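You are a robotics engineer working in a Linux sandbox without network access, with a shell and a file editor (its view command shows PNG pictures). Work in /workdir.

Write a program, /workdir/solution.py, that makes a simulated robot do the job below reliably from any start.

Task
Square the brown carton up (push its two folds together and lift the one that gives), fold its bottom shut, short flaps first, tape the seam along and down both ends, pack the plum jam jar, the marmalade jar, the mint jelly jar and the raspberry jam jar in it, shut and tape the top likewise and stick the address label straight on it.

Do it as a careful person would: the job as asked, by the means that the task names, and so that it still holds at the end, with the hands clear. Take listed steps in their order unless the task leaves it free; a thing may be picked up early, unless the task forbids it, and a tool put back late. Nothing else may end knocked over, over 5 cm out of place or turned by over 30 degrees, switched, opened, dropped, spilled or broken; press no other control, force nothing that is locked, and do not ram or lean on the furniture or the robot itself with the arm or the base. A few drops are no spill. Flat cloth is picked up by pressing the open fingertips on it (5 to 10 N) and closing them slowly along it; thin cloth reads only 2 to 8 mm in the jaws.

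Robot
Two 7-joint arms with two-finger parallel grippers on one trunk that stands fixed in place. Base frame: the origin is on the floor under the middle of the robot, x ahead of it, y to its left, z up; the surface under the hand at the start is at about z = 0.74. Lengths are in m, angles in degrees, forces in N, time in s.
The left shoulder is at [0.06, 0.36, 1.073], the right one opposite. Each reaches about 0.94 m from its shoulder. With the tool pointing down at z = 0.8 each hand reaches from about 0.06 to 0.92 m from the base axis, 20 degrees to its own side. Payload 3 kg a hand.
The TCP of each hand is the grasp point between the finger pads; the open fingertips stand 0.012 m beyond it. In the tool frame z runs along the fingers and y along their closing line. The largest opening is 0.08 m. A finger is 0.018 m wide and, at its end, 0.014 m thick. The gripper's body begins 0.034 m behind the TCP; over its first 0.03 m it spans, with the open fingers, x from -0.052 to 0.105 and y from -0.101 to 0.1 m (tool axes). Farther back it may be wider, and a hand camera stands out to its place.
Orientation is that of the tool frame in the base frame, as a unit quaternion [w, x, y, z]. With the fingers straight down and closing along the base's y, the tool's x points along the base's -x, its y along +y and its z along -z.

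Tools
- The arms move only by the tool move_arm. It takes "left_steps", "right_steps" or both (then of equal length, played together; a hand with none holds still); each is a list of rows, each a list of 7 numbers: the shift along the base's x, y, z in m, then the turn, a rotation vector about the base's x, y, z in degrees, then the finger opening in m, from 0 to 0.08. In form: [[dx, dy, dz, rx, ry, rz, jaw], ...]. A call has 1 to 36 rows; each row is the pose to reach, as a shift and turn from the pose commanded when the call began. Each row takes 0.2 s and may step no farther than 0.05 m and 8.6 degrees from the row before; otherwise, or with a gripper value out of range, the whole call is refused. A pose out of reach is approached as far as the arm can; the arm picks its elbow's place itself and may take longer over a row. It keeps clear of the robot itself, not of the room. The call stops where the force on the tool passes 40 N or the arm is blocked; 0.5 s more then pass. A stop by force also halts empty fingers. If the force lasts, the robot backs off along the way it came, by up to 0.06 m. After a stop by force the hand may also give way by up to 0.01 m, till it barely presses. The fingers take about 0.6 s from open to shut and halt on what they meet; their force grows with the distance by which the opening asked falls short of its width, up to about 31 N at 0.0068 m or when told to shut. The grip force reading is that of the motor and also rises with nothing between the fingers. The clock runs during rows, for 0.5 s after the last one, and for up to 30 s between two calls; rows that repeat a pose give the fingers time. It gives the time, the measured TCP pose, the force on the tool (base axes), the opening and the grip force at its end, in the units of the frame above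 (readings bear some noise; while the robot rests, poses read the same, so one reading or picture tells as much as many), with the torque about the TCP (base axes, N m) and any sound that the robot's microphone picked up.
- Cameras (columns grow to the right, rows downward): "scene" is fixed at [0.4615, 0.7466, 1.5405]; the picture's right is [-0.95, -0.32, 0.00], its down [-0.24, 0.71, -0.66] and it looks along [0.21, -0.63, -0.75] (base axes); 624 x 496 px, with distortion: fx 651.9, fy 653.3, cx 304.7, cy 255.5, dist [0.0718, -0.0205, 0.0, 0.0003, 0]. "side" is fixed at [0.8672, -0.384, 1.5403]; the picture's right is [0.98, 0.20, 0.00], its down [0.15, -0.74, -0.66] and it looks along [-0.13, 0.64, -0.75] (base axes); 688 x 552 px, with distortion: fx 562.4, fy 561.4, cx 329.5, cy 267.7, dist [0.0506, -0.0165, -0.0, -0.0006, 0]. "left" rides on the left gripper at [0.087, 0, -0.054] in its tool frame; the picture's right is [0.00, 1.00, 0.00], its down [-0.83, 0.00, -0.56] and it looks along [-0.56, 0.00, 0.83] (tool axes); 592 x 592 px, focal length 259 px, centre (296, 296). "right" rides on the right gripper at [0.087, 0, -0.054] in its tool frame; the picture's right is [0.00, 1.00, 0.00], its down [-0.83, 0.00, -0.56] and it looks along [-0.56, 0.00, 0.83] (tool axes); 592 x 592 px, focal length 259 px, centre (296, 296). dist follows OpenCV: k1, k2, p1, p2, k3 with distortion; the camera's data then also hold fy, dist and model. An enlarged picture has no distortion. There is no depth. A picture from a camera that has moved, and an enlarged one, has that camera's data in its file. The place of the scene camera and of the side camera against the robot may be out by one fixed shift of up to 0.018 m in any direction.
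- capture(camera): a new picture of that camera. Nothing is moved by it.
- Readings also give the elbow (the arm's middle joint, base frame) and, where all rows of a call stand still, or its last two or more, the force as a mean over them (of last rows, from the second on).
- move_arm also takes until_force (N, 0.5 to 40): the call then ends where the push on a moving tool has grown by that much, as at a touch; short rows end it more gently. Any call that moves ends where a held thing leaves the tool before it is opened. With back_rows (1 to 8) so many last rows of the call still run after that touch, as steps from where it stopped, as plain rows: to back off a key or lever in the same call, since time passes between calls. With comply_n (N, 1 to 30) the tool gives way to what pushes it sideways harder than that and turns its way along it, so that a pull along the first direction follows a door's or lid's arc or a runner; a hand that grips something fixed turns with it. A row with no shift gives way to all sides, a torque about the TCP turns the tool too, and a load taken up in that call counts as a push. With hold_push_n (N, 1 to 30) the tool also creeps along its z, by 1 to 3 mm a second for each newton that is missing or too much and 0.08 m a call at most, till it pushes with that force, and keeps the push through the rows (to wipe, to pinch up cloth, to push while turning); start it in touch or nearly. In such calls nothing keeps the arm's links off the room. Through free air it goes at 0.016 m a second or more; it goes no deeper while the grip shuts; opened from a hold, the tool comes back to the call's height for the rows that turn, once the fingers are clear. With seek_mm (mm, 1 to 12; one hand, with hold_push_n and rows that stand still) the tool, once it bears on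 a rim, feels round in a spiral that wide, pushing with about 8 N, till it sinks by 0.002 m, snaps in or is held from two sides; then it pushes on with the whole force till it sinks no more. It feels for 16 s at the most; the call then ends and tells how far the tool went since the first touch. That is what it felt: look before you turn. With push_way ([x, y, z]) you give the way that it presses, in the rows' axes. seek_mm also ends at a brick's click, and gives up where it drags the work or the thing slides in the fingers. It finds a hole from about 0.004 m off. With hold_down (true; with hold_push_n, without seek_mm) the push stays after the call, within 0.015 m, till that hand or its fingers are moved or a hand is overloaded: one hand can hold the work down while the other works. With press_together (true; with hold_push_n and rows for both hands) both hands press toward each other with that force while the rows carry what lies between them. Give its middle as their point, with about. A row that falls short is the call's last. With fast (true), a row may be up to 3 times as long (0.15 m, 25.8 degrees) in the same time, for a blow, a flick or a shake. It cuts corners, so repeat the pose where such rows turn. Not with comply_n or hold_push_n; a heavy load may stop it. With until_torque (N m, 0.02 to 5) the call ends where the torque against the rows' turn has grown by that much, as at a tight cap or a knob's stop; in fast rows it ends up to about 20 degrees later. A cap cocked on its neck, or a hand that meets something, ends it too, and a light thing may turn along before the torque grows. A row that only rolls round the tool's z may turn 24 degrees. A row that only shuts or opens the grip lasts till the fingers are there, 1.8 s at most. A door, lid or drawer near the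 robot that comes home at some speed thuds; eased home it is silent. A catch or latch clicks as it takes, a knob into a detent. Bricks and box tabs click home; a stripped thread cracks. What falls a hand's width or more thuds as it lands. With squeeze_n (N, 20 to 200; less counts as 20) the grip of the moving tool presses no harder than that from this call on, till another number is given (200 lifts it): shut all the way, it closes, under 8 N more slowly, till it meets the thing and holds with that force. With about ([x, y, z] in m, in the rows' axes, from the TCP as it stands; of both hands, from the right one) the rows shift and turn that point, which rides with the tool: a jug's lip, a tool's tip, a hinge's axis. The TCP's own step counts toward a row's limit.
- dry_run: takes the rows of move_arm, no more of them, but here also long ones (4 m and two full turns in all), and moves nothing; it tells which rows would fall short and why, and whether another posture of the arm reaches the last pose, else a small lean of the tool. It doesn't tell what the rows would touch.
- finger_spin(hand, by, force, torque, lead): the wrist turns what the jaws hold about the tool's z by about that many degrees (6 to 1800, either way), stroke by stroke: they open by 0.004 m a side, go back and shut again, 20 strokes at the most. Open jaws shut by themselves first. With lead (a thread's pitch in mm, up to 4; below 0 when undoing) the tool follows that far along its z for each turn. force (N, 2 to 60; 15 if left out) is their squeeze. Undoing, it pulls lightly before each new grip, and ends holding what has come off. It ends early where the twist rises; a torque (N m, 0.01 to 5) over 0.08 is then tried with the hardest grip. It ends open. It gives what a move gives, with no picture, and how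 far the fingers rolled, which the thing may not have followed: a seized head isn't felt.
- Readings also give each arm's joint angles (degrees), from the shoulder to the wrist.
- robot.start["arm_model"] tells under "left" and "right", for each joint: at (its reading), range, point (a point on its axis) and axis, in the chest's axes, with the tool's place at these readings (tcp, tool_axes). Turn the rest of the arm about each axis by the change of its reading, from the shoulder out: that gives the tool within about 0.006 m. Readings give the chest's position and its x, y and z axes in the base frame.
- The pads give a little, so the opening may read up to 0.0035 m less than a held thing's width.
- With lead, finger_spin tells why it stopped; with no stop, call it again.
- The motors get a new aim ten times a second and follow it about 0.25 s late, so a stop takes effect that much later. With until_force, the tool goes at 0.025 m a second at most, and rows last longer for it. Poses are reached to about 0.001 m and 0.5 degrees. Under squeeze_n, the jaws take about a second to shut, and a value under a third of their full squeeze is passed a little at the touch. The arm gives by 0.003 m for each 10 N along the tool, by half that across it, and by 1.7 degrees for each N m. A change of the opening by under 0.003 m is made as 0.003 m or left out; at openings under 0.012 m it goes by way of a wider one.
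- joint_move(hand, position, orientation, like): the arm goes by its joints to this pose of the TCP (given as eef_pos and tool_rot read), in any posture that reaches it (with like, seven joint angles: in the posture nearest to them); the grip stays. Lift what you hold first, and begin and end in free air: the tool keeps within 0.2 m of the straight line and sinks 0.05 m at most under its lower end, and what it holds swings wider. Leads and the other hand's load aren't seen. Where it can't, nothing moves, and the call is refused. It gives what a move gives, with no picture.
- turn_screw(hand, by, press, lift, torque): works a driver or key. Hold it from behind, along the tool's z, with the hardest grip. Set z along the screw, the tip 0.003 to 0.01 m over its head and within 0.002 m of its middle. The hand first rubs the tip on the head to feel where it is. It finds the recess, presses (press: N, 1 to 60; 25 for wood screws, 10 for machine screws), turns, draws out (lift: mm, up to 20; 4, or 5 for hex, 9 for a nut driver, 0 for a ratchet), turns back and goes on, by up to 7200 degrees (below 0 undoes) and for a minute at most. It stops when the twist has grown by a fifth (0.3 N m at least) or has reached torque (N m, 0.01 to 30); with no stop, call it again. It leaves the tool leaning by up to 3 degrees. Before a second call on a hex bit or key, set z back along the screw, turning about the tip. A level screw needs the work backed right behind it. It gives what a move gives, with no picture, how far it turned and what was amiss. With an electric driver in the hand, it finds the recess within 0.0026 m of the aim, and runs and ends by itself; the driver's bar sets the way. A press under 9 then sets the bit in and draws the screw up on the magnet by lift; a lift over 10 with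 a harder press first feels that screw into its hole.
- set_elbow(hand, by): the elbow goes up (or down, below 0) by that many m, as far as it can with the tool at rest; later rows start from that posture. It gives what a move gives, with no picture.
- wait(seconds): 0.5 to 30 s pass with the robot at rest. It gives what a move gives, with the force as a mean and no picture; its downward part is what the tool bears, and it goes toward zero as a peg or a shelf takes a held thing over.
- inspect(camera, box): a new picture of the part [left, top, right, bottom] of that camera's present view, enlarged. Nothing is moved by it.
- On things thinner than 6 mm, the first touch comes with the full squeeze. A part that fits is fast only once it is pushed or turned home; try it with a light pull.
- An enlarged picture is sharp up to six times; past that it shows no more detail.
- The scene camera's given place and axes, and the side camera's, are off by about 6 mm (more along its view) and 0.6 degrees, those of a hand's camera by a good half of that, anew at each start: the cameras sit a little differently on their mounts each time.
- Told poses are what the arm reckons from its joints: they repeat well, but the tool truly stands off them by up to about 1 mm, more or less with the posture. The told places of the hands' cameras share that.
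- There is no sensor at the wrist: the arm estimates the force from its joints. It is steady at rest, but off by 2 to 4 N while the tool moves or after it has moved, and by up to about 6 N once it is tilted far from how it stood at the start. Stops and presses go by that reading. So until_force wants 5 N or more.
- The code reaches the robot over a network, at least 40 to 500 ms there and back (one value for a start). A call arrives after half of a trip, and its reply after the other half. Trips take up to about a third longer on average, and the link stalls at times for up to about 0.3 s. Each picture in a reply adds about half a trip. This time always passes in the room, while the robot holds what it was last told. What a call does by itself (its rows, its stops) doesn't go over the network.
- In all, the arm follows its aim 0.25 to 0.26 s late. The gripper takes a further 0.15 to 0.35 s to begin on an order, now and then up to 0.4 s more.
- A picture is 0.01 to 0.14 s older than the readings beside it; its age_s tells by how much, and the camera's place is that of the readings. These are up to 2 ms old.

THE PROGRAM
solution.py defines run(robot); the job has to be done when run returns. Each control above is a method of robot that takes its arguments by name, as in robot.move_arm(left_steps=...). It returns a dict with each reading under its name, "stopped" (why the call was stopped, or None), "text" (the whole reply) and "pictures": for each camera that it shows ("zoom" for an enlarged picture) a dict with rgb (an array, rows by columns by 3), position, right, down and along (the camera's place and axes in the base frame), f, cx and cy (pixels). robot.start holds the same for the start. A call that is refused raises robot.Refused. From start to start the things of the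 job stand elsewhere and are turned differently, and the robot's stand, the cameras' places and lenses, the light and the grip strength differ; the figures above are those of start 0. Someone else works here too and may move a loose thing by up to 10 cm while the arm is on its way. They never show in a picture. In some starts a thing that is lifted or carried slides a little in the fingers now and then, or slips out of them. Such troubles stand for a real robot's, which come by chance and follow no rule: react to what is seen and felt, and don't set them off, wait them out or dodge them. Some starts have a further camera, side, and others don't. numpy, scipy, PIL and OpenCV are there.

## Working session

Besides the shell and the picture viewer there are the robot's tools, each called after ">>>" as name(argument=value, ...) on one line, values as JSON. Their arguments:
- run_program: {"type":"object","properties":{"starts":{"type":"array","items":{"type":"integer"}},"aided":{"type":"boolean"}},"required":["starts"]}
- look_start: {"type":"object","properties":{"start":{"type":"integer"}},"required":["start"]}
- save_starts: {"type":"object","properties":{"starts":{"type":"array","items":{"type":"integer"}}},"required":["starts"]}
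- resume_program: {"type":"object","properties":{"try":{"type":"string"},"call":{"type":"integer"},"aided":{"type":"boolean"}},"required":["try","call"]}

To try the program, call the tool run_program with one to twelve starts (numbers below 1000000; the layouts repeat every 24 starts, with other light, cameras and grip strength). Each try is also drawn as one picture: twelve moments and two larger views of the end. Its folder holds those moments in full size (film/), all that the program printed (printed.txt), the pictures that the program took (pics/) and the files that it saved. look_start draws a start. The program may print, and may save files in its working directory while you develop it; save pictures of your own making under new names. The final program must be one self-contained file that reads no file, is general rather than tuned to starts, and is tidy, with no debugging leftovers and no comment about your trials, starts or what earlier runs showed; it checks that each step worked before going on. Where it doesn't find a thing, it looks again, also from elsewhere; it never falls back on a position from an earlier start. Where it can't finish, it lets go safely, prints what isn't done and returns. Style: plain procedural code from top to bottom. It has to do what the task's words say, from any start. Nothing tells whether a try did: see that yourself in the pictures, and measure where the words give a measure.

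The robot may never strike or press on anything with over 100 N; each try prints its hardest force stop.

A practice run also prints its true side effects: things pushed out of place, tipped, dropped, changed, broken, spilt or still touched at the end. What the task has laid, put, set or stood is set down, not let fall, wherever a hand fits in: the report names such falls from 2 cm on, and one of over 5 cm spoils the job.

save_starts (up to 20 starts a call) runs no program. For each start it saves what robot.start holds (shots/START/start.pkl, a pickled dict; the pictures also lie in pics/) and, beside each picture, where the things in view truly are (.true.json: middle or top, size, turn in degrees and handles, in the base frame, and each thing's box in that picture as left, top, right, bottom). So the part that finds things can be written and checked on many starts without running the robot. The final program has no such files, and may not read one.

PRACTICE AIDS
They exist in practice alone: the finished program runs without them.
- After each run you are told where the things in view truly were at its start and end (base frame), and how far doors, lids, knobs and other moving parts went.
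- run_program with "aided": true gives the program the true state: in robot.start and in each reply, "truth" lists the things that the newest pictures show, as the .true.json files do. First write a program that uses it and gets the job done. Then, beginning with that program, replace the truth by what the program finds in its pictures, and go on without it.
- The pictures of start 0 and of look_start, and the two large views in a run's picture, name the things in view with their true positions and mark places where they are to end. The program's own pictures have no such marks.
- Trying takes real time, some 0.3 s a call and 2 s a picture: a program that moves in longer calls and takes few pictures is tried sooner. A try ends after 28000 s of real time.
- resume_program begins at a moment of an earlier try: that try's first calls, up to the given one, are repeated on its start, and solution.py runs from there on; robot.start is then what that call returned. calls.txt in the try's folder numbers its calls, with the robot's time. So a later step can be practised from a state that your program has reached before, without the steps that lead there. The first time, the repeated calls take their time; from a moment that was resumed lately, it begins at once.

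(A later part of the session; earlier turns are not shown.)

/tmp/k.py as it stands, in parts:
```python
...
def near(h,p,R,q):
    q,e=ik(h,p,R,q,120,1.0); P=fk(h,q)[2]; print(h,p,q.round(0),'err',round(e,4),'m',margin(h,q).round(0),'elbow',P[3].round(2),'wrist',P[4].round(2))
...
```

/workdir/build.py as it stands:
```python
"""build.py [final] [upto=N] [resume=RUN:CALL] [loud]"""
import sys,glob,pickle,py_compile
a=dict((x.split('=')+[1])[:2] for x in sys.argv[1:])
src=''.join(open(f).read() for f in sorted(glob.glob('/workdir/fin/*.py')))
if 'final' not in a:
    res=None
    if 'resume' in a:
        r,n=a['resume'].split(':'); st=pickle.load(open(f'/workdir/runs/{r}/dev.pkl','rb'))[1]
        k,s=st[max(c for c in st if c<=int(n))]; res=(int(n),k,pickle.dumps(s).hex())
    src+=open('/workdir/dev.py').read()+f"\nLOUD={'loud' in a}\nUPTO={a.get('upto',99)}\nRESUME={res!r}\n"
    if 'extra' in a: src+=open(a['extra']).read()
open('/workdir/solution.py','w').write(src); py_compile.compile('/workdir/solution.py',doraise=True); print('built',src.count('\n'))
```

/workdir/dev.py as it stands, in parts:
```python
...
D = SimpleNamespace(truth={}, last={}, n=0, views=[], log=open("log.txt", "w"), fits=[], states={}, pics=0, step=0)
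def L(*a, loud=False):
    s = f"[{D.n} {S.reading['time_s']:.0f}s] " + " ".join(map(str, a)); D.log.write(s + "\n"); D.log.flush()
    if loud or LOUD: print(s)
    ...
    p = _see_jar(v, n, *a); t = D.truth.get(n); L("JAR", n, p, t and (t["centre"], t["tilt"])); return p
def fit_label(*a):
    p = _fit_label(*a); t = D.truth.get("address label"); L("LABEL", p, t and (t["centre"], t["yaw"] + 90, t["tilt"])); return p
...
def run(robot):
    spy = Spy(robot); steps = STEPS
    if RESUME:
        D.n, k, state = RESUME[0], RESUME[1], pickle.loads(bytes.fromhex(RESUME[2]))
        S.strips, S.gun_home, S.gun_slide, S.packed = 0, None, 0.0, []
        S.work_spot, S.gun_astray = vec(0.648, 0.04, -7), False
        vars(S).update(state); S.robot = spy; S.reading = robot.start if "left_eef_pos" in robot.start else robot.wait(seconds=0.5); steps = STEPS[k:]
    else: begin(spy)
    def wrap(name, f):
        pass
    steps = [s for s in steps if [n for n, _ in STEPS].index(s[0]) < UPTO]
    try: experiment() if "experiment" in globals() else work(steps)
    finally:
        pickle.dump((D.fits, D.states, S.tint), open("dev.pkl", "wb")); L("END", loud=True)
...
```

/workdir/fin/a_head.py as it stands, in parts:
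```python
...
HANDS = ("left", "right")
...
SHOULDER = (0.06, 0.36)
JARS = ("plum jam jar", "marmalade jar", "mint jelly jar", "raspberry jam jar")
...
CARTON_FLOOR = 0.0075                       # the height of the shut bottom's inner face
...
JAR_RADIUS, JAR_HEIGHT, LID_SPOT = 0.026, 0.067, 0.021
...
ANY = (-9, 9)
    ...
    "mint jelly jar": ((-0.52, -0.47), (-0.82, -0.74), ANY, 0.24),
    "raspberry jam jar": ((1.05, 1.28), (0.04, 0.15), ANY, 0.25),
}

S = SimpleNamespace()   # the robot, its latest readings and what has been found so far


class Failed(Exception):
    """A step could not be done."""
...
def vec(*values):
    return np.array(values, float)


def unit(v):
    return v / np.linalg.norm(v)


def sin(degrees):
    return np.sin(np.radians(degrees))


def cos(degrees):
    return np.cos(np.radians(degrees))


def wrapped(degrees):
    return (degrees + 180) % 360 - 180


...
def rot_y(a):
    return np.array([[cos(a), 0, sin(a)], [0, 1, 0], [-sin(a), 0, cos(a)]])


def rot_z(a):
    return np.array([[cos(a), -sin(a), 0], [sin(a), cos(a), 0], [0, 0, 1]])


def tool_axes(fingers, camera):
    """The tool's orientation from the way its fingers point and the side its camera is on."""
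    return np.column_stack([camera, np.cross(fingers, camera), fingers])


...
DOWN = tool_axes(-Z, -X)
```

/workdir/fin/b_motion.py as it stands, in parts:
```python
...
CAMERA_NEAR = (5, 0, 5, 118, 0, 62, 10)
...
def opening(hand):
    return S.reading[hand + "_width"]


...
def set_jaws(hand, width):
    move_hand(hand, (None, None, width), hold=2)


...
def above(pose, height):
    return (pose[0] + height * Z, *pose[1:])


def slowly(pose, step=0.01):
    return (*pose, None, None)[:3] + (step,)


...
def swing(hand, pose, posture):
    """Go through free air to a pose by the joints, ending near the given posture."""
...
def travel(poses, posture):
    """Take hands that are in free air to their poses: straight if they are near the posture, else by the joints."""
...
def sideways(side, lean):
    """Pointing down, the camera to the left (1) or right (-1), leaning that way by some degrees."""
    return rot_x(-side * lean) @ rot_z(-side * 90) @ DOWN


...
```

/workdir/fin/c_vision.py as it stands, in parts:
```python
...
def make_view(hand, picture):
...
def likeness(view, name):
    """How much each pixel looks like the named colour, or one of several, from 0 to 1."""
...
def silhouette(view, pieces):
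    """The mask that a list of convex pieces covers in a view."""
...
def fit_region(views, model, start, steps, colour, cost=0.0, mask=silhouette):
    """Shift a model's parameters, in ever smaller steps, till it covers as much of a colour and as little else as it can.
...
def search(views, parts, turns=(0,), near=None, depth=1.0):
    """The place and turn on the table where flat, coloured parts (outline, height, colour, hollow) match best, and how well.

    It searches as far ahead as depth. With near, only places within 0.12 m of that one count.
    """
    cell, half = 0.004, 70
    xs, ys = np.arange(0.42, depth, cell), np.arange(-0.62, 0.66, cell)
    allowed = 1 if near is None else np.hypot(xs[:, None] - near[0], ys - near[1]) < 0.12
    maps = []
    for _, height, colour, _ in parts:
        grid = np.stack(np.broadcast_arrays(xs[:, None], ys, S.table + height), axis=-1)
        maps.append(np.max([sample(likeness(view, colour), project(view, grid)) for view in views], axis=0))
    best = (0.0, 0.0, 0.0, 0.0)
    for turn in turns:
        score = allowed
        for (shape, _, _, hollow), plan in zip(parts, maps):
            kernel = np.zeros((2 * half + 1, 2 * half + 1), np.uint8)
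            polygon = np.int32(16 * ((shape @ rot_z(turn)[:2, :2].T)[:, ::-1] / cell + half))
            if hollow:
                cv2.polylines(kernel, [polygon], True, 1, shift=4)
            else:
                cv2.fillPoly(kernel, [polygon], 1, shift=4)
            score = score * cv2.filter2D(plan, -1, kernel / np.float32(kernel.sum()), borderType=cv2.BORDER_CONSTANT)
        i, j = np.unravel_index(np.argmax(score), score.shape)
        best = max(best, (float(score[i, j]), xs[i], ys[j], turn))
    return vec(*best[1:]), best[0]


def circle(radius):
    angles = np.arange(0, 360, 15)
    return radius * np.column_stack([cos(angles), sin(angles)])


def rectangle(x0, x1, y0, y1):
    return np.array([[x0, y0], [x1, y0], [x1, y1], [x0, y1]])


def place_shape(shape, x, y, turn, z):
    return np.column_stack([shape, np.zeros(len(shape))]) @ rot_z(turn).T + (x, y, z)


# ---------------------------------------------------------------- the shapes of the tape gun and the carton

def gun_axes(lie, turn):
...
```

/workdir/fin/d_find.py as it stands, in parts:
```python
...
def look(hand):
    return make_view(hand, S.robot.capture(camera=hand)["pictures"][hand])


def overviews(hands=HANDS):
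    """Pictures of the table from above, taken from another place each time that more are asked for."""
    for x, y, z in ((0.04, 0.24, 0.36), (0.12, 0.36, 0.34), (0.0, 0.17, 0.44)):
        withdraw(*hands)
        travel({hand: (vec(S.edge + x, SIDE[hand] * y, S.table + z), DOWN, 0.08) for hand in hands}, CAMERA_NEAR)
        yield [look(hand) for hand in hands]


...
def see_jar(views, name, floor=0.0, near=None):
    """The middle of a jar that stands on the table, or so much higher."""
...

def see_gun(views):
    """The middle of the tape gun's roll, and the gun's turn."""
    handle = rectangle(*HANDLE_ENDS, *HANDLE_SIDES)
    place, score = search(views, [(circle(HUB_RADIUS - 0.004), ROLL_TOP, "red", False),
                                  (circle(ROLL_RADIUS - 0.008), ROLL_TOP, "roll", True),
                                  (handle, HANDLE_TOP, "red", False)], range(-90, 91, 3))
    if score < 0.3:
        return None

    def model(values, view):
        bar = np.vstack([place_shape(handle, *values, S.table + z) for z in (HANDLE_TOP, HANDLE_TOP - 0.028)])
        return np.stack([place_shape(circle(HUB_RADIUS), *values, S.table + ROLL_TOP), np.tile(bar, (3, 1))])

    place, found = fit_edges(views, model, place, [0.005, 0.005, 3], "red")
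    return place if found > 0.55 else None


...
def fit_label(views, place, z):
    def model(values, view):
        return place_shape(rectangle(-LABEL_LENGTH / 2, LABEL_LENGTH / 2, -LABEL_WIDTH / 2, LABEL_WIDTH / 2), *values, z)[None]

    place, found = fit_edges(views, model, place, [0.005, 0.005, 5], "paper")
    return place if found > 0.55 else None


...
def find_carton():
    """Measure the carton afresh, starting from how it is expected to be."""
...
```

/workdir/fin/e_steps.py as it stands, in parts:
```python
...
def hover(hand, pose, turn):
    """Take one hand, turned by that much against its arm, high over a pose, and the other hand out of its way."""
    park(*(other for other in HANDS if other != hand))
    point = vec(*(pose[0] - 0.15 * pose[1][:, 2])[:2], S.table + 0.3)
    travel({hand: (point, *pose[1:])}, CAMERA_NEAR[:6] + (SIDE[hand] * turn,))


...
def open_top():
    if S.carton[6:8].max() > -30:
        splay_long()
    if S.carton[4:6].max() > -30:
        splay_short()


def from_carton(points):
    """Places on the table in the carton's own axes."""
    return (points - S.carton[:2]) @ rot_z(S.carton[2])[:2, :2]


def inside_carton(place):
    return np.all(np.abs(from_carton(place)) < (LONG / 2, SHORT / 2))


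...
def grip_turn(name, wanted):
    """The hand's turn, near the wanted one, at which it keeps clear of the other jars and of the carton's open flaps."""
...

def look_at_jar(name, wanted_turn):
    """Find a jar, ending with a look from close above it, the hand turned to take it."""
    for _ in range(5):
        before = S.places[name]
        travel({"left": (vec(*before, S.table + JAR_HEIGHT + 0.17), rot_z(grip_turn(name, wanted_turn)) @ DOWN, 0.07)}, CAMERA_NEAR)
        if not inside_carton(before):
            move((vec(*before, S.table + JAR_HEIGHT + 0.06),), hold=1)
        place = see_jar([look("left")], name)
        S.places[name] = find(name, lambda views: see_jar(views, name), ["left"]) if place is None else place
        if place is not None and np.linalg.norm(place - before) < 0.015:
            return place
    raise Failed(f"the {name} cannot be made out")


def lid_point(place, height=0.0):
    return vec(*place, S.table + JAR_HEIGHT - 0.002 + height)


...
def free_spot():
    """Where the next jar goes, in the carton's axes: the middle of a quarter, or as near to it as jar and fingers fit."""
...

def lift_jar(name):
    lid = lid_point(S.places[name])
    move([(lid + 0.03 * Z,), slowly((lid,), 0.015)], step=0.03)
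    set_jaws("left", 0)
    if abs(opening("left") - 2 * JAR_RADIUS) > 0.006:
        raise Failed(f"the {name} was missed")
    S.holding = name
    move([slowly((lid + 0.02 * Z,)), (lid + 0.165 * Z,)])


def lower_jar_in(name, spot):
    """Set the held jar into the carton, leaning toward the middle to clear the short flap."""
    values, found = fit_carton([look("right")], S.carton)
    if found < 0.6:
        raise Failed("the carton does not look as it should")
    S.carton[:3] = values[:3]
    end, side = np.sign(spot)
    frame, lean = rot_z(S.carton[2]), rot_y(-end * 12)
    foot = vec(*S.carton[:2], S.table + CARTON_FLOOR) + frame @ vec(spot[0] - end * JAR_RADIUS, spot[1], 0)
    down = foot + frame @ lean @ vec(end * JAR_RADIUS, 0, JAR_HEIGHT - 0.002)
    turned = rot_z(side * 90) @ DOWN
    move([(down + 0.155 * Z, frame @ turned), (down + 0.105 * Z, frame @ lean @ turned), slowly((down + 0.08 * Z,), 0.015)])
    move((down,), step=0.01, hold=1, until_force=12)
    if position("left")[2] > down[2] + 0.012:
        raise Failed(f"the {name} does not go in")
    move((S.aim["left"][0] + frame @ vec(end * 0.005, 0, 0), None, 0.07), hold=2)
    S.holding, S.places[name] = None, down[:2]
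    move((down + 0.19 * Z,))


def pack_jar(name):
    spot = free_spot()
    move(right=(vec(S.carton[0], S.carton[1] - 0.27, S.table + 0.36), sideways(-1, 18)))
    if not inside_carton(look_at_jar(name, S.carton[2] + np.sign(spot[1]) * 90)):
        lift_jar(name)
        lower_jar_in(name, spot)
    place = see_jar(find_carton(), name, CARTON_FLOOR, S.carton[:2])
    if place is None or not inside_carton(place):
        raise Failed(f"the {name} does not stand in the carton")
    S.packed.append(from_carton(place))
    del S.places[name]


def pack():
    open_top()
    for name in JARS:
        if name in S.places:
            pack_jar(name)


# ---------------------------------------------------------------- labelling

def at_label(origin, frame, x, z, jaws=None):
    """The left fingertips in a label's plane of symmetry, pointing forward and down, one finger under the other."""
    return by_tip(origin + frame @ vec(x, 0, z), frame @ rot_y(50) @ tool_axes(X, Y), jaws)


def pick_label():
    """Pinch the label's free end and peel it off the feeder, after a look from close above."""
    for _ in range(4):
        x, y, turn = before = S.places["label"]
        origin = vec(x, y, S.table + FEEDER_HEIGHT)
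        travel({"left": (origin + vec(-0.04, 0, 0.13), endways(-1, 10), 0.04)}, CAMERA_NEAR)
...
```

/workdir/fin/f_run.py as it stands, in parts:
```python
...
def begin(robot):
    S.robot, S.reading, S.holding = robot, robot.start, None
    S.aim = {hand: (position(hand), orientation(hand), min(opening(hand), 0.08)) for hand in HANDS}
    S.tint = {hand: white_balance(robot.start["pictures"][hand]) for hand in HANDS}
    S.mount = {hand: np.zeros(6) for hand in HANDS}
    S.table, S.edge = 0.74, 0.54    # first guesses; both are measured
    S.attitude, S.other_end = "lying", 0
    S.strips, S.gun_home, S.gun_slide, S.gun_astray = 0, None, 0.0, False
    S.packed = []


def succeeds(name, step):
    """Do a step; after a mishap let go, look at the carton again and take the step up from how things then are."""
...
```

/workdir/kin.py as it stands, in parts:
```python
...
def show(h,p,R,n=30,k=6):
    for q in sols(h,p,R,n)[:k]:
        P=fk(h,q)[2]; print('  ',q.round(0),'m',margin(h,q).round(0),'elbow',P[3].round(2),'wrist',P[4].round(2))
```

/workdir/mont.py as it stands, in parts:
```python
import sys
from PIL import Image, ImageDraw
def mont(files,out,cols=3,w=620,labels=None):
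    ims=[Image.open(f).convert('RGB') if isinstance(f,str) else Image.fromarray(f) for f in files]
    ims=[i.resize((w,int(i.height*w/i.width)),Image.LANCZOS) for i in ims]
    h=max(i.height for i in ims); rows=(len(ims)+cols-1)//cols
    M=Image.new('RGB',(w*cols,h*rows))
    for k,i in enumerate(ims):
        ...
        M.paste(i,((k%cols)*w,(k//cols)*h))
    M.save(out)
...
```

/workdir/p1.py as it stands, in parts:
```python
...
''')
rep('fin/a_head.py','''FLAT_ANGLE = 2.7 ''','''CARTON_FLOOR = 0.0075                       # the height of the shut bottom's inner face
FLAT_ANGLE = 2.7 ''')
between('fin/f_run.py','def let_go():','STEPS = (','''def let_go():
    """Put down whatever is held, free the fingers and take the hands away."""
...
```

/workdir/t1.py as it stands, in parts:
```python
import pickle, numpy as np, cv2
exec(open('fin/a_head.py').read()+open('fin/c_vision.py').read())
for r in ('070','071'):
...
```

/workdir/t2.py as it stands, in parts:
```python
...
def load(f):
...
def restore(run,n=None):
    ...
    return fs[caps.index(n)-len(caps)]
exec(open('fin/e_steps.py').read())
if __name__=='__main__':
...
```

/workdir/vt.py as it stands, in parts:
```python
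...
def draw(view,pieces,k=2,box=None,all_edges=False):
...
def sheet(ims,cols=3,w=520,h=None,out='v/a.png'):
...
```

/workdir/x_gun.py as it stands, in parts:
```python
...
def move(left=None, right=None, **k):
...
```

```bash
cd /workdir; python3 mont.py v/a.png 4 380 $(for r in 104_start3 104_start12; do ls runs/$r/pics/*left.png | tail -7 | sed -n '1p;2p;5p;7p'; done)
```

```text
(no output)
```

View /workdir/v/a.png

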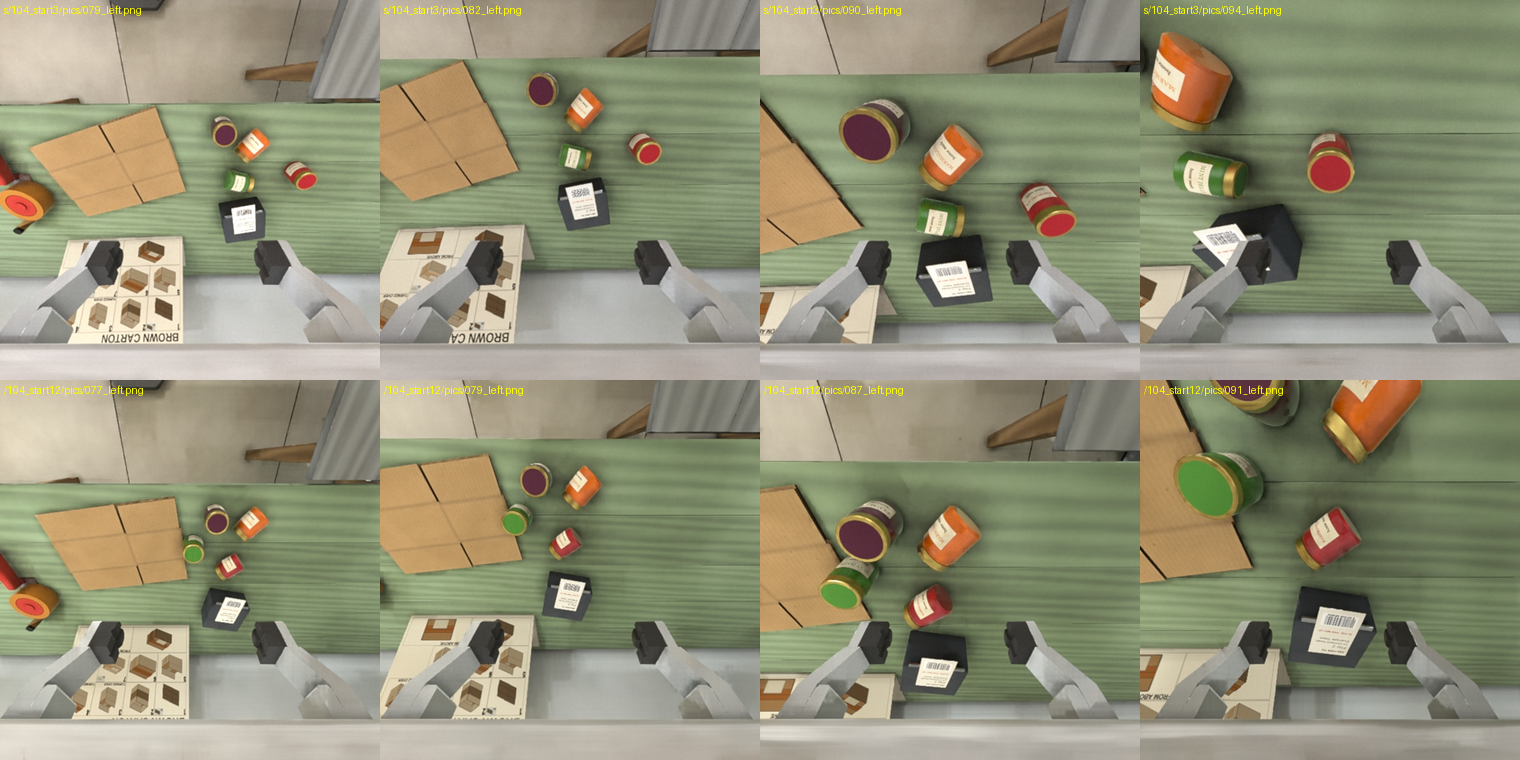

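```bash
cd /workdir; python3 - <<'E'
p='fin/c_vision.py'; s=open(p).read()
s=s.replace("# ---------------------------------------------------------------- the shapes of the tape gun and the carton\n",
'''# ---------------------------------------------------------------- the shapes of the things

def lying_jar_pieces(place):
    """The glass and the lid of a jar that lies on its side; its turn is the way that the lid faces."""
    end = JAR_HEIGHT / 2
    pieces = np.array([[(x, *point) for point in circle(radius) for x in ends]
                       for radius, ends in ((JAR_RADIUS, (-end, end - 0.015)), (JAR_RADIUS - 0.001, (end - 0.012, end)))])
    return pieces @ rot_z(place[2]).T + (*place[:2], S.table + JAR_RADIUS)

''')
open(p,'w').write(s)
p='fin/d_find.py'; s=open(p).read()
s=s.replace('''def see_gun(views):''','''def see_lying_jar(views, name):
    """The middle of a jar that lies on the table, and the way that its lid faces."""
    def golden(place):
        return sum(np.sum((likeness(view, "gold") - likeness(view, name)) * silhouette(view, lying_jar_pieces(place)[1:]))
                   for view in views)

    spot, score = search(views, [(circle(JAR_RADIUS), JAR_RADIUS, name, False)])
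    if score < 0.3:
        return None
    place, _ = max((fit_region(views, lying_jar_pieces, spot + (0, 0, turn), [0.008, 0.008, 16], (name, "paper", "gold"))
                    for turn in range(0, 180, 45)), key=lambda fit: fit[1])
    return max(place, place + (0, 0, 180), key=golden)


def see_gun(views):''')
open(p,'w').write(s)
E
cat > t13.py <<'E'
from t2 import *
ims=[]
for run in ('104_start3','104_start12'):
    restore(run); shots=pickle.load(open(f'runs/{run}/shots.pkl','rb')); T=shots[-1][1]
    for k,f in enumerate(sorted(glob.glob(f'runs/{run}/pics/*left.png'))[-7:]):
        v=make_view('left',load(f))
        for j,n in enumerate(JARS):
            if T[n]['tilt']<45 or (k>2 and k-3!=j): continue
            r=see_lying_jar([v],n); sc=search([v],[(circle(JAR_RADIUS),JAR_RADIUS,n,False)])[1]
            print(run,k,n,see_jar([v],n),None if r is None else ((r[:2]-T[n]['centre'][:2])*1000).round(),None if r is None else wrapped(r[2]).round(),round(sc,2))
            ims.append(draw(v,None if r is None else lying_jar_pieces(r),box='auto'))
sheet(ims,8,190,190)
E
python3 t13.py
```

```text
104_start3 0 marmalade jar None [ 149. -575.] 31.0 0.31
104_start3 0 mint jelly jar None [2. 4.] 79.0 0.36
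104_start3 1 marmalade jar None None None 0.28
104_start3 1 mint jelly jar None None None 0.25
104_start3 2 marmalade jar None None None 0.29
104_start3 2 mint jelly jar None [2. 4.] 75.0 0.4
104_start3 4 marmalade jar None None None 0.24
104_start3 5 mint jelly jar None None None 0.23
104_start12 0 marmalade jar None [ 216. -606.] 39.0 0.34
104_start12 0 raspberry jam jar None [ 186. -652.] -13.0 0.77
104_start12 1 marmalade jar None [ 0. -1.] -40.0 0.38
104_start12 1 raspberry jam jar None [-2. -4.] -48.0 0.36
104_start12 2 marmalade jar None [ 210. -610.] -140.0 0.32
104_start12 2 raspberry jam jar None [ 177. -636.] 0.0 0.77
104_start12 4 marmalade jar None None None 0.25
104_start12 6 raspberry jam jar None [ 0. -4.] -48.0 0.32
```

View /workdir/v/a.png

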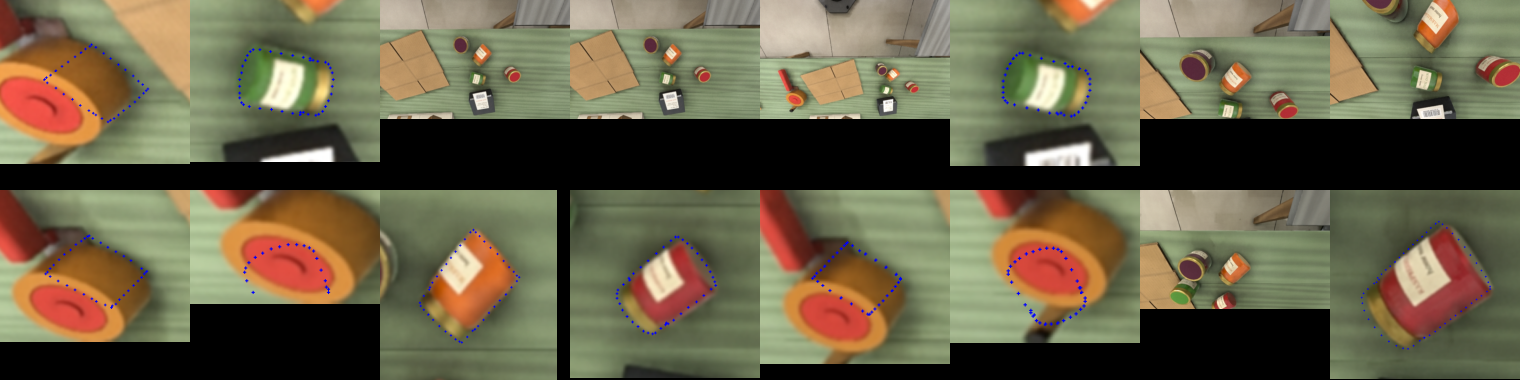

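```bash
cd /workdir; cat > t14.py <<'E'
from t2 import *
for run in ('104_start3','104_start12'):
    restore(run); shots=pickle.load(open(f'runs/{run}/shots.pkl','rb')); T=shots[-1][1]
    for k,f in enumerate(sorted(glob.glob(f'runs/{run}/pics/*left.png'))[-7:]):
        v=make_view('left',load(f))
        for j,n in enumerate(JARS):
            if k!=1 and k-3!=j: continue
            c=T[n]['centre']
            if T[n]['tilt']>45: m=silhouette(v,np.array([[np.array(c)+0.018*unit(d) for d in np.random.randn(200,3)]]))
            else: m=silhouette(v,np.array([np.vstack([place_shape(circle(0.023),*c[:2],0,z) for z in (0.745,0.785)])]))&~silhouette(v,np.array([np.vstack([place_shape(circle(0.028),*c[:2],0,z) for z in (0.792,0.808)])]))
            px=v.colours[m>0]; px=px[np.hypot(px[:,0],px[:,1])>0.3]
            if len(px)>30: print(run[4:],k,n[:5],T[n]['tilt'],len(px),np.percentile(px[:,0],(20,50,80)).round(2),np.percentile(px[:,1],(20,50,80)).round(2))
E
python3 t14.py
```

```text
start3 1 marma 91 267 [0.46 0.58 0.59] [-0.65 -0.58 -0.41]
start3 1 mint  91 55 [-0.28 -0.26 -0.19] [-0.43 -0.35 -0.32]
start3 1 raspb 0 125 [0.36 0.57 0.86] [-0.2  -0.15 -0.13]
start3 4 marma 91 322 [0.35 0.54 0.6 ] [-0.65 -0.49 -0.31]
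start3 5 mint  91 183 [-0.29 -0.27 -0.22] [-0.43 -0.36 -0.3 ]
start3 6 raspb 0 377 [0.48 0.67 0.84] [-0.19 -0.15 -0.11]
start12 1 marma 90 488 [0.56 0.58 0.6 ] [-0.7  -0.59 -0.51]
start12 1 mint  0 81 [-0.29 -0.24 -0.15] [-0.51 -0.42 -0.34]
start12 1 raspb 90 217 [0.63 0.85 0.88] [-0.08  0.02  0.04]
start12 4 marma 90 843 [0.54 0.56 0.58] [-0.57 -0.53 -0.48]
start12 5 mint  0 196 [-0.33 -0.27 -0.17] [-0.75 -0.63 -0.42]
start12 6 raspb 90 718 [0.73 0.79 0.84] [-0.01  0.04  0.04]
```

```bash
cd /workdir; python3 - <<'E'
from t2 import *
import glob
for st in (0,3,5,9,12,17):
    d=glob.glob(f'shots/{st}/**/*scene*.true.json',recursive=True)
run='104_start3'
for run in ('104_start3','104_start12'):
    restore(run)
    for f in sorted(glob.glob(f'runs/{run}/pics/*left.png'))[1:]:
        v=make_view('left',load(f)); c=v.colours
        m=(c[...,0]>0.15)&(c[...,0]<0.5)&(c[...,1]>0.02)&(c[...,2]<-0.2)
        m=cv2.erode(m.astype(np.uint8),np.ones((3,3)))>0
        if m.sum()>60: px=c[m]; print(f[-20:],len(px),np.percentile(px[:,0],(20,50,80)).round(2),np.percentile(px[:,1],(20,50,80)).round(2))
E
```

```text
t3/pics/011_left.png 67 [0.26 0.28 0.3 ] [0.06 0.08 0.1 ]
t3/pics/027_left.png 464 [0.26 0.28 0.31] [0.08 0.09 0.11]
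t3/pics/042_left.png 379 [0.47 0.48 0.49] [0.23 0.25 0.25]
t3/pics/088_left.png 80 [0.24 0.27 0.3 ] [0.06 0.08 0.1 ]
t3/pics/090_left.png 73 [0.22 0.25 0.27] [0.06 0.07 0.09]
12/pics/015_left.png 1701 [0.47 0.48 0.49] [0.22 0.23 0.24]
12/pics/029_left.png 372 [0.28 0.31 0.34] [0.06 0.08 0.1 ]
12/pics/045_left.png 4631 [0.42 0.45 0.47] [0.19 0.21 0.22]
12/pics/059_left.png 420 [0.25 0.48 0.49] [0.04 0.19 0.22]
12/pics/087_left.png 173 [0.26 0.27 0.3 ] [0.05 0.07 0.08]
12/pics/091_left.png 215 [0.48 0.49 0.5 ] [0.22 0.23 0.24]
```

```bash
cd /workdir; python3 - <<'E'
p='fin/a_head.py'; s=open(p).read()
s=s.replace('''    "raspberry jam jar": ((1.05, 1.28), (0.04, 0.15), ANY, 0.25),
''','''    "raspberry jam jar": ((1.05, 1.28), (0.04, 0.15), ANY, 0.25),
    "plum jam jar's glass": ((0.26, 0.5), (0.07, 0.24), ANY, 0.12),
    "marmalade jar's glass": ((0.54, 0.66), (-0.9, -0.48), ANY, 0.12),
    "mint jelly jar's glass": ((-0.45, -0.28), (-0.75, -0.4), ANY, 0.09),
    "raspberry jam jar's glass": ((0.65, 1.0), (-0.1, 0.06), ANY, 0.14),
''')
open(p,'w').write(s)
p='fin/c_vision.py'; s=open(p).read()
s=s.replace("With near, only places within 0.12 m of that one count.","With near, a disc (x, y, radius), only the places in it count.")
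s=s.replace("ys - near[1]) < 0.12","ys - near[1]) < near[2]")
open(p,'w').write(s)
p='fin/d_find.py'; s=open(p).read()
old=s[s.index('def see_lying_jar'):s.index('def see_gun(')]
new='''def see_lying_jar(views, name):
    """The middle of a jar that lies on its side, and the way that its lid faces."""
    def golden(place):
        return sum(np.sum((likeness(view, "gold") - likeness(view, glass)) * silhouette(view, lying_jar_pieces(place)[1:]))
                   for view in views)

    glass = name + "'s glass"
    spot, score = search(views, [(circle(JAR_RADIUS), JAR_RADIUS, glass, False)], near=(S.edge + 0.1, 0.3, 0.37))
    if score < 0.3:
        return None
    place, _ = max((fit_region(views, lying_jar_pieces, spot + (0, 0, turn), [0.008, 0.008, 16], (glass, "paper", "gold"))
                    for turn in range(0, 180, 45)), key=lambda fit: fit[1])
    return max(place, place + (0, 0, 180), key=golden)


'''
s=s.replace(old,new); open(p,'w').write(s)
p='fin/e_steps.py'; s=open(p).read()
s=s.replace("name, CARTON_FLOOR, S.carton[:2])","name, CARTON_FLOOR, (*S.carton[:2], 0.12))")
open(p,'w').write(s)
E
cat > t13.py <<'E'
from t2 import *
import kin
ims=[]
for run in ('104_start3','104_start12'):
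    restore(run); shots=pickle.load(open(f'runs/{run}/shots.pkl','rb')); T=shots[-1][1]
    vs=[make_view('left',load(f)) for f in sorted(glob.glob(f'runs/{run}/pics/*left.png'))[-7:-4]]
    for j,n in enumerate(JARS):
        t=time.time(); r=see_lying_jar(vs,n); sc=search(vs,[(circle(JAR_RADIUS),JAR_RADIUS,n+"'s glass",False)],near=(S.edge+0.1,0.3,0.37))[1]
        print(run,n,T[n]['tilt'],None if r is None else ((r[:2]-T[n]['centre'][:2])*1000).round(),None if r is None else wrapped(r[2]).round(),T[n]['yaw']+90,round(sc,2),round(time.time()-t,1))
# false alarms: all four jars packed or absent
restore('086_start13'); vs=[make_view(h,load(f)) for h,f in zip(HANDS,sorted(glob.glob('runs/086_start13/pics/*t.png'))[-2:])]
for n in JARS: print(n,search(vs,[(circle(JAR_RADIUS),JAR_RADIUS,n+"'s glass",False)],near=(S.edge+0.1,0.3,0.37)))
for z in (0.782,0.93): kin.show('left',vec(0.568,0.33,z),tool_axes(X,Z))
E
python3 t13.py
```

```text
104_start3 plum jam jar 0 [5. 4.] -117.0 -12.0 0.51 0.6
104_start3 marmalade jar 91 [-3. -1.] -39.0 -41.0 0.52 0.6
104_start3 mint jelly jar 91 [-2.  2.] 76.0 75.0 0.7 0.5
104_start3 raspberry jam jar 0 [ 6. 10.] 57.0 38.0 0.45 0.5
104_start12 plum jam jar 0 [7. 1.] -117.0 -9.0 0.82 0.4
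104_start12 marmalade jar 90 [-1. -1.] -40.0 -42.0 0.7 0.5
104_start12 mint jelly jar 0 [-72. -88.] 135.0 -25.0 0.69 0.7
104_start12 raspberry jam jar 90 [-1. -3.] -48.0 -52.0 0.68 0.5
plum jam jar (array([0.452, 0.248, 0.   ]), 0.044827260076999664)
marmalade jar (array([0.54, 0.12, 0.  ]), 0.22914713621139526)
mint jelly jar (array([0.9  , 0.164, 0.   ]), 0.033613141626119614)
raspberry jam jar (array([0.552, 0.008, 0.   ]), 0.006330338306725025)
   [  76.   68.  -45.  142. -140.   74.   43.] m 24.0 elbow [0.19 0.07 1.14] wrist [0.36 0.27 0.85]
   [-70.  72.  46. 143. 144.  79. -49.] m 20.0 elbow [0.22 0.64 1.12] wrist [0.36 0.4  0.84]
   [ 101.  -81. -132.  142.  139.   72.  -57.] m 18.0 elbow [0.18 0.66 1.07] wrist [0.36 0.4  0.83]
   [  55.   52.  -34.  145. -151.   86.   28.] m 13.0 elbow [0.26 0.15 1.21] wrist [0.36 0.29 0.86]
   [-38.  49.  30. 146. 164.  94. -24.] m 0.0 elbow [0.31 0.5  1.23] wrist [0.36 0.37 0.86]
   [  28.   42.  -15.  146. -164.   94.   12.] m 0.0 elbow [0.31 0.25 1.25] wrist [0.36 0.31 0.87]
   [-96.  83.  69. 154. 155.  60. -72.] m 9.0 elbow [0.1  0.68 1.08] wrist [0.36 0.41 0.96]
   [  95.   54.  -72.  154. -156.   62.   43.] m 8.0 elbow [0.12 0.08 1.24] wrist [0.36 0.27 0.99]
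   [  89.  -70. -110.  155.  158.   65.  -61.] m 6.0 elbow [0.13 0.67 1.15] wrist [0.36 0.41 0.97]
   [-87.  58.  71. 156. 161.  69. -51.] m 3.0 elbow [0.15 0.64 1.22] wrist [0.36 0.4  0.99]
```

```bash
cd /workdir; python3 - <<'E'
p='fin/d_find.py'; s=open(p).read()
old=s[s.index('def see_lying_jar'):s.index('def see_gun(')]
new='''def see_lying_jar(views, name):
    """The middle of a jar that lies on its side, and the way that its lid faces."""
    glass, height = name + "'s glass", 1.5 * JAR_RADIUS
    place, score = search(views, [(rectangle(-0.032, 0.018, -0.022, 0.022), height, glass, False),
                                  (rectangle(-0.028, 0.016, -0.018, 0.018), height, (glass, "paper"), False),
                                  (rectangle(0.023, 0.032, -0.018, 0.018), height, "gold", False)],
                          range(-180, 180, 10), (S.edge + 0.1, 0.3, 0.37))
    return fit_region(views, lying_jar_pieces, place, [0.006, 0.006, 8], (glass, "paper", "gold"))[0] if score > 0.15 else None


'''
s=s.replace(old,new); open(p,'w').write(s)

p='fin/e_steps.py'; s=open(p).read()
old=s[s.index('def look_at_jar'):s.index('def lid_point')]
new='''def seek_jar(name):
    """Look for a jar from several places; if it stands nowhere, it may have fallen over."""
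    all_views = []
    S.lying.pop(name, None)
    for views in overviews(["left"]):
        place = see_jar(views, name)
        if place is not None:
            return place
        all_views += views
    place = see_lying_jar(all_views, name)
    if place is None:
        raise Failed(f"the {name} is nowhere to be seen")
    S.lying[name] = place[2]
    return place[:2]


def look_at_jar(name, wanted_turn):
    """Find a jar; if it stands, end with a look from close above it, the hand turned to take it."""
    for _ in range(5):
        before, place = S.places[name], None
        if name not in S.lying:
            travel({"left": (vec(*before, S.table + JAR_HEIGHT + 0.17), rot_z(grip_turn(name, wanted_turn)) @ DOWN, 0.07)}, CAMERA_NEAR)
            if not inside_carton(before):
                move((vec(*before, S.table + JAR_HEIGHT + 0.06),), hold=1)
            place = see_jar([look("left")], name)
        S.places[name] = seek_jar(name) if place is None else place
        if name in S.lying or place is not None and np.linalg.norm(place - before) < 0.015:
            return S.places[name]
    raise Failed(f"the {name} cannot be made out")


'''
s=s.replace(old,new)
old=s[s.index('def lift_jar'):s.index('def lower_jar_in')]
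new='''def close_on_jar(name):
    set_jaws("left", 0)
    if abs(opening("left") - 2 * JAR_RADIUS) > 0.006:
        raise Failed(f"the {name} was missed")
    S.holding = name


def stand_jar_up(name):
    """Take a lying jar from above, and set it upright at the table's edge, where the hand can be held level."""
    turn = wrapped(S.lying[name] + 180)     # the camera over the lid
    grip = vec(*S.places[name], S.table + 0.038) + rot_z(turn) @ (-0.006 * X), rot_z(turn) @ DOWN, 0.08
    hover("left", grip, turn)
    move(above(grip, 0.05), step=0.03)
    move(grip, until_force=8)
    close_on_jar(name)
    move([slowly(above(grip[:1], 0.02)), above(grip[:1], 0.2)])
    level = vec(S.edge + 0.028, SHOULDER[1] - 0.03, S.table + JAR_HEIGHT / 2 + 0.006), tool_axes(X, Z)
    swing("left", above(level, 0.11), (-75, 72, 50, 148, 148, 72, -55))
    move(above(level, 0.015), step=0.02)
    move(above(level, -0.01), until_force=6)
    set_jaws("left", 0.08)
    S.holding, S.places[name] = None, level[0][:2] + (0.012, 0)
    del S.lying[name]
    move(above(level, 0.12), step=0.02)
    swing("left", (level[0] + 0.25 * Z, DOWN), CAMERA_NEAR)


def lift_jar(name):
    lid = lid_point(S.places[name])
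    move([(lid + 0.03 * Z,), slowly((lid,), 0.015)], step=0.03)
    close_on_jar(name)
    move([slowly((lid + 0.02 * Z,)), (lid + 0.165 * Z,)])


'''
s=s.replace(old,new)
old=s[s.index('def pack_jar'):s.index('# ---------------------------------------------------------------- labelling')]
new='''def pack_jar(name):
    spot = free_spot()
    move(right=(vec(S.carton[0], S.carton[1] - 0.27, S.table + 0.36), sideways(-1, 18), 0.08))
    place = look_at_jar(name, S.carton[2] + np.sign(spot[1]) * 90)
    if name in S.lying and not inside_carton(place):
        if all(other in S.lying for other in JARS if other in S.places):     # no standing jar is in the hand's way
            stand_jar_up(name)
        return
    if not inside_carton(place):
        lift_jar(name)
        lower_jar_in(name, spot)
    if name in S.lying:
        S.packed += [from_carton(place + end * 0.014 * rot_z(S.lying[name])[:2, 0]) for end in (1, -1)]
    else:
        place = see_jar(find_carton(), name, CARTON_FLOOR, (*S.carton[:2], 0.12))
        if place is None or not inside_carton(place):
            raise Failed(f"the {name} does not stand in the carton")
        S.packed.append(from_carton(place))
    del S.places[name]


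def pack():
    open_top()
    for _ in range(4):
        for name in JARS:
            if name in S.places:
                pack_jar(name)
    if any(name in S.places for name in JARS):
        raise Failed("a jar does not stay upright")


'''
s=s.replace(old,new); open(p,'w').write(s)
p='fin/f_run.py'; s=open(p).read()
s=s.replace("    S.packed = []\n","    S.packed, S.lying = [], {}\n"); open(p,'w').write(s)
p='dev.py'; s=open(p).read()
s=s.replace("S.work_spot, S.gun_astray = vec(0.648, 0.04, -7), False","S.work_spot, S.gun_astray, S.lying = vec(0.648, 0.04, -7), False, {}")
s=s.replace("def fit_label(*a):","_lying = see_lying_jar\ndef see_lying_jar(v, n):\n    p = _lying(v, n); t = D.truth.get(n); L('LYING', n, p, t and (t['centre'], t['yaw'], t['tilt']), loud=True); return p\ndef fit_label(*a):")
open(p,'w').write(s)
E
sed -i 's/^for z in (0.782.*//; s/^for n in JARS: print.*/for n in JARS: print(n,see_lying_jar(vs,n),SC[-1])/; s/; sc=search.*$/; sc=SC[-1]/; s/^ims=\[\]/import vt; SC=[]; _s=vt.search\ndef sr(*a,**k):\n    r=_s(*a,**k); SC.append(round(r[1],2)); return r\nvt.search=sr/' t13.py; python3 t13.py; grep -n "=====" runs/086_start12/log.txt | cut -c1-70; grep -E "splay_short|pack_jar|look_at_jar" runs/086_start12/log.txt | head -14 | cut -c1-60
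```

```text
104_start3 plum jam jar 0 [5. 4.] 62.0 -12.0 0.25 0.5
104_start3 marmalade jar 91 [-2.  0.] -38.0 -41.0 0.4 0.6
104_start3 mint jelly jar 91 [-1.  2.] 76.0 75.0 0.4 0.5
104_start3 raspberry jam jar 0 None None 38.0 0.08 0.5
104_start12 plum jam jar 0 [7. 2.] 58.0 -9.0 0.49 0.5
104_start12 marmalade jar 90 [-1. -1.] -40.0 -42.0 0.54 0.5
104_start12 mint jelly jar 0 [-36. -72.] -152.0 -25.0 0.47 0.5
104_start12 raspberry jam jar 90 [-0. -4.] -48.0 -52.0 0.52 0.5
plum jam jar None 0.03
marmalade jar None 0.13
mint jelly jar None 0.02
raspberry jam jar None 0.0
1:[0 0s] ===== finding the things
35:[37 52s] ===== squaring the carton up
72:[75 154s] ===== folding the bottom shut
111:[121 262s] ===== taping the bottom
154:[158 353s] ===== turning the carton over
179:[182 407s] ===== packing the jars
275:[273 592s] ===== folding the top shut
308:[311 696s] ===== taping the top
389:[383 870s] ===== sticking the label on
[192 429s] splay_short:865 l[0.51  0.246 1.058] F[1 0 1] w0.
[193 432s] splay_short:866 r[0.711 0.029 1.022] F[0 0 0] w0.
[194 435s] splay_short:867 l[0.56  0.045 0.998] F[0 1 1] w0.
[195 436s] splay_short:868 l[0.561 0.045 0.897] F[1 1 0] w0.
[196 438s] splay_short:869 l[0.489 0.053 0.848] F[ 0 -1  4] 
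[198 450s] splay_short:871 l[0.508 0.051 0.886] F[ 0  1 -1] 
[199 452s] splay_short:872 l[0.507 0.051 0.986] F[-1  0 -1] 
[200 453s] splay_short:873 l[0.508 0.051 1.085] F[ 0 -1 -1] 
[201 455s] splay_short:873 l[0.508 0.2   1.1  ] F[-1 -1  0] 
[208 467s] pack_jar:1294 r[ 0.631 -0.201  1.1  ] F[0 1 1] w0
[209 468s] pack_jar:1294 r[ 0.454 -0.461  1.101] F[0 1 0] w0
[210 471s] look_at_jar:1245 l[0.614 0.334 0.978] F[0 0 0] w0
[211 473s] look_at_jar:1247 l[0.614 0.334 0.868] F[-1 -1  1]
[224 493s] pack_jar:1294 r[ 0.638 -0.201  1.1  ] F[0 0 1] w0
```

```bash
cd /workdir; sed -i 's/fit_region(views, lying_jar_pieces, place, \[0.006, 0.006, 8\]/fit_region(views, lying_jar_pieces, place, [0.002, 0.002, 4]/' fin/d_find.py; cat > x1.py <<'E'
TIP = {"marmalade jar": -41, "raspberry jam jar": -50}
_lower = lower_jar_in
def lower_jar_in(name, spot):
    if name in TIP:
        a = TIP.pop(name); lid = lid_point(S.places[name])
        move((lid + 0.1 * Z, rot_z(a) @ rot_y(58) @ rot_z(-a) @ S.aim["left"][1]), exact=False); move((lid + vec(0.02 * cos(a), 0.02 * sin(a), 0.045),), step=0.01, exact=False)
        set_jaws("left", 0.08); S.holding = None; raise Failed("staged drop")
    _lower(name, spot)
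def experiment():
    L(succeeds("packing the jars", pack), loud=True)
E
python3 build.py resume=086_start12:207 extra=x1.py
```

```text
built 1903
```

>>> resume_program(try="086_start12", call=207, aided=true)

```text
start 12: the program ran to its end; ended at 761 s after 183 calls; force stops 0; side effects: none; picture: runs/105_start12/film.png
truly, at the start (base frame, m): brown carton middle [0.692, 0.126, 0.742], turned -83.0 degrees; plum jam jar middle [0.614, 0.334, 0.773], turned -90.0 degrees; brown carton inside top [0.65, 0.121, 0.813], turned -83.0 degrees; marmalade jar middle [0.614, 0.409, 0.773], turned -84.0 degrees; mint jelly jar middle [0.692, 0.286, 0.773], turned -104.0 degrees; raspberry jam jar middle [0.73, 0.366, 0.773], turned -75.0 degrees; address label middle [0.865, 0.36, 0.815], turned -103.0 degrees; brown carton back wall middle [0.709, -0.013, 0.751], turned to 178.0 degrees (shut 90.0, open 0.0); brown carton back bottom flap middle [0.626, -0.023, 0.751], turned to 0.0 degrees (shut 90.0, open 0.0); brown carton right wall middle [0.713, -0.043, 0.744], turned to 2.0 degrees (shut 90.0, open 0.0); brown carton right bottom flap middle [0.633, -0.053, 0.744], turned to -0.0 degrees (shut 90.0, open 0.0); brown carton back top flap middle [0.792, -0.003, 0.751], turned to 0.0 degrees (shut 90.0, open 0.0); brown carton right top flap middle [0.792, -0.033, 0.744], turned to -0.0 degrees (shut 90.0, open 0.0); pressing block middle [0.28, 0.64, 0.758], turned 0.0 degrees; brown carton front bottom flap middle [0.609, 0.116, 0.742], turned to 0.0 degrees (shut 90.0, open 0.0); brown carton left wall middle [0.688, 0.156, 0.748], turned to 2.0 degrees (shut 90.0, open 0.0)
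truly, at the end (base frame, m): brown carton middle [0.647, 0.104, 0.79], turned -9.0 degrees; plum jam jar middle [0.681, -0.006, 0.781], turned -89.0 degrees; brown carton inside top [0.636, 0.033, 0.748], turned -9.0 degrees; marmalade jar middle [0.586, 0.011, 0.781], turned -65.0 degrees; mint jelly jar middle [0.691, 0.056, 0.781], turned -81.0 degrees; raspberry jam jar middle [0.789, 0.383, 0.765], turned -74.0 degrees; address label middle [0.865, 0.36, 0.815], turned -103.0 degrees; label feeder middle [0.898, 0.353, 0.777], turned -103.0 degrees; brown carton front top flap middle [0.651, 0.131, 0.86], turned to -51.3 degrees (shut 90.0, open 0.0); brown carton front bottom flap middle [0.641, 0.069, 0.742], turned to 90.2 degrees (shut 90.0, open 0.0); brown carton right top flap middle [0.77, 0.013, 0.853], turned to -58.9 degrees (shut 90.0, open 0.0); brown carton right wall middle [0.739, 0.016, 0.79], turned to 87.3 degrees (shut 90.0, open 0.0); brown carton right bottom flap middle [0.704, 0.021, 0.746], turned to 89.9 degrees (shut 90.0, open 0.0); brown carton left bottom flap middle [0.574, 0.045, 0.746], turned to 89.9 degrees (shut 90.0, open 0.0); brown carton left wall middle [0.538, 0.049, 0.79], turned to 87.3 degrees (shut 90.0, open 0.0); brown carton back bottom flap middle [0.636, -0.004, 0.742], turned to 90.2 degrees (shut 90.0, open 0.0)
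truly, parts that move: brown carton back wall turns from 90 (shut) to 0 (open) degrees: 178 at the start, 46.6 to 178 on the way, 92.7 at the end; brown carton back bottom flap turns from 90 (shut) to 0 (open) degrees: 0 at the start, -89.1 to 90.4 on the way, 90.2 at the end; brown carton right wall turns from 90 (shut) to 0 (open) degrees: 2 at the start, 2 to 133.4 on the way, 87.3 at the end; brown carton right bottom flap turns from 90 (shut) to 0 (open) degrees: -0 at the start, -0.1 to 111.1 on the way, 89.9 at the end; brown carton back top flap turns from 90 (shut) to 0 (open) degrees: 0 at the start, -88.1 to 1.5 on the way, -50.7 at the end; brown carton right top flap turns from 90 (shut) to 0 (open) degrees: -0 at the start, -101.4 to -0 on the way, -58.9 at the end; brown carton front bottom flap turns from 90 (shut) to 0 (open) degrees: 0 at the start, -89.9 to 90.4 on the way, 90.2 at the end; brown carton left wall turns from 90 (shut) to 0 (open) degrees: 2 at the start, 2 to 133.4 on the way, 87.3 at the end
Trouble while packing the jars: staged drop.
[290] lower_jar_in:1899 left hand out of reach: row 8 (row 8: the arm is stretched; short by 0.009 m and 8.0 degrees)
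[291] lower_jar_in:1899 left hand out of reach: row 2 (row 2: the arm is stretched; short by 0.01 m and 0.0 degrees)
Trouble while packing the jars: staged drop.
[296] let_go:1741 left hand out of reach: row 1 (row 1: the arm is stretched; short by 0.013 m and 0.0 degrees)
[297] let_go:1742 left hand out of reach: row 2 (row 2: the arm is stretched; short by 0.012 m and 0.0 degrees)
[315 631s] LYING raspberry jam jar [ 0.793  0.384 20.   ] ([0.789, 0.383, 0.765], -74.0, 91)
Trouble while packing the jars: the raspberry jam jar was missed.
[338 668s] LYING raspberry jam jar [ 0.794  0.384 20.   ] ([0.789, 0.383, 0.765], -74.0, 91)
Trouble while packing the jars: the raspberry jam jar was missed.
[361 706s] LYING raspberry jam jar [ 0.793  0.385 20.   ] ([0.789, 0.383, 0.765], -74.0, 91)
Trouble while packing the jars: the raspberry jam jar was missed.
[384 744s] LYING raspberry jam jar [ 0.793  0.384 17.   ] ([0.789, 0.383, 0.765], -74.0, 91)
Trouble while packing the jars: the raspberry jam jar was missed.
[390 761s] False
[390 761s] END
```

```bash
cd /workdir; grep -E "stand_jar_up|hover|close_on" runs/105_start12/log.txt | head -6 | cut -c1-220; python3 mont.py v/a.png 3 480 $(ls runs/105_start12/pics/*left.png | tail -3 | head -2) $(ls runs/105_start12/film/*.png | tail -1)
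```

```text
[213 473s] close_on_jar:1555 l[0.614 0.335 0.805] F[-1 -1  0] w0.0490 g40
[230 498s] close_on_jar:1555 l[0.615 0.41  0.805] F[-1  0  0] w0.0495 g40
[253 530s] close_on_jar:1555 l[0.597 0.441 0.807] F[ 0 -1  0] w0.0493 g40
[270 560s] close_on_jar:1555 l[0.693 0.286 0.807] F[0 0 1] w0.0495 g40
[288 591s] close_on_jar:1555 l[0.741 0.36  0.805] F[-1  0 -1] w0.0490 g40
[316 631s] hover:1258 r[ 0.454 -0.461  1.1  ] F[ 2  1 -2] w0.0800
```

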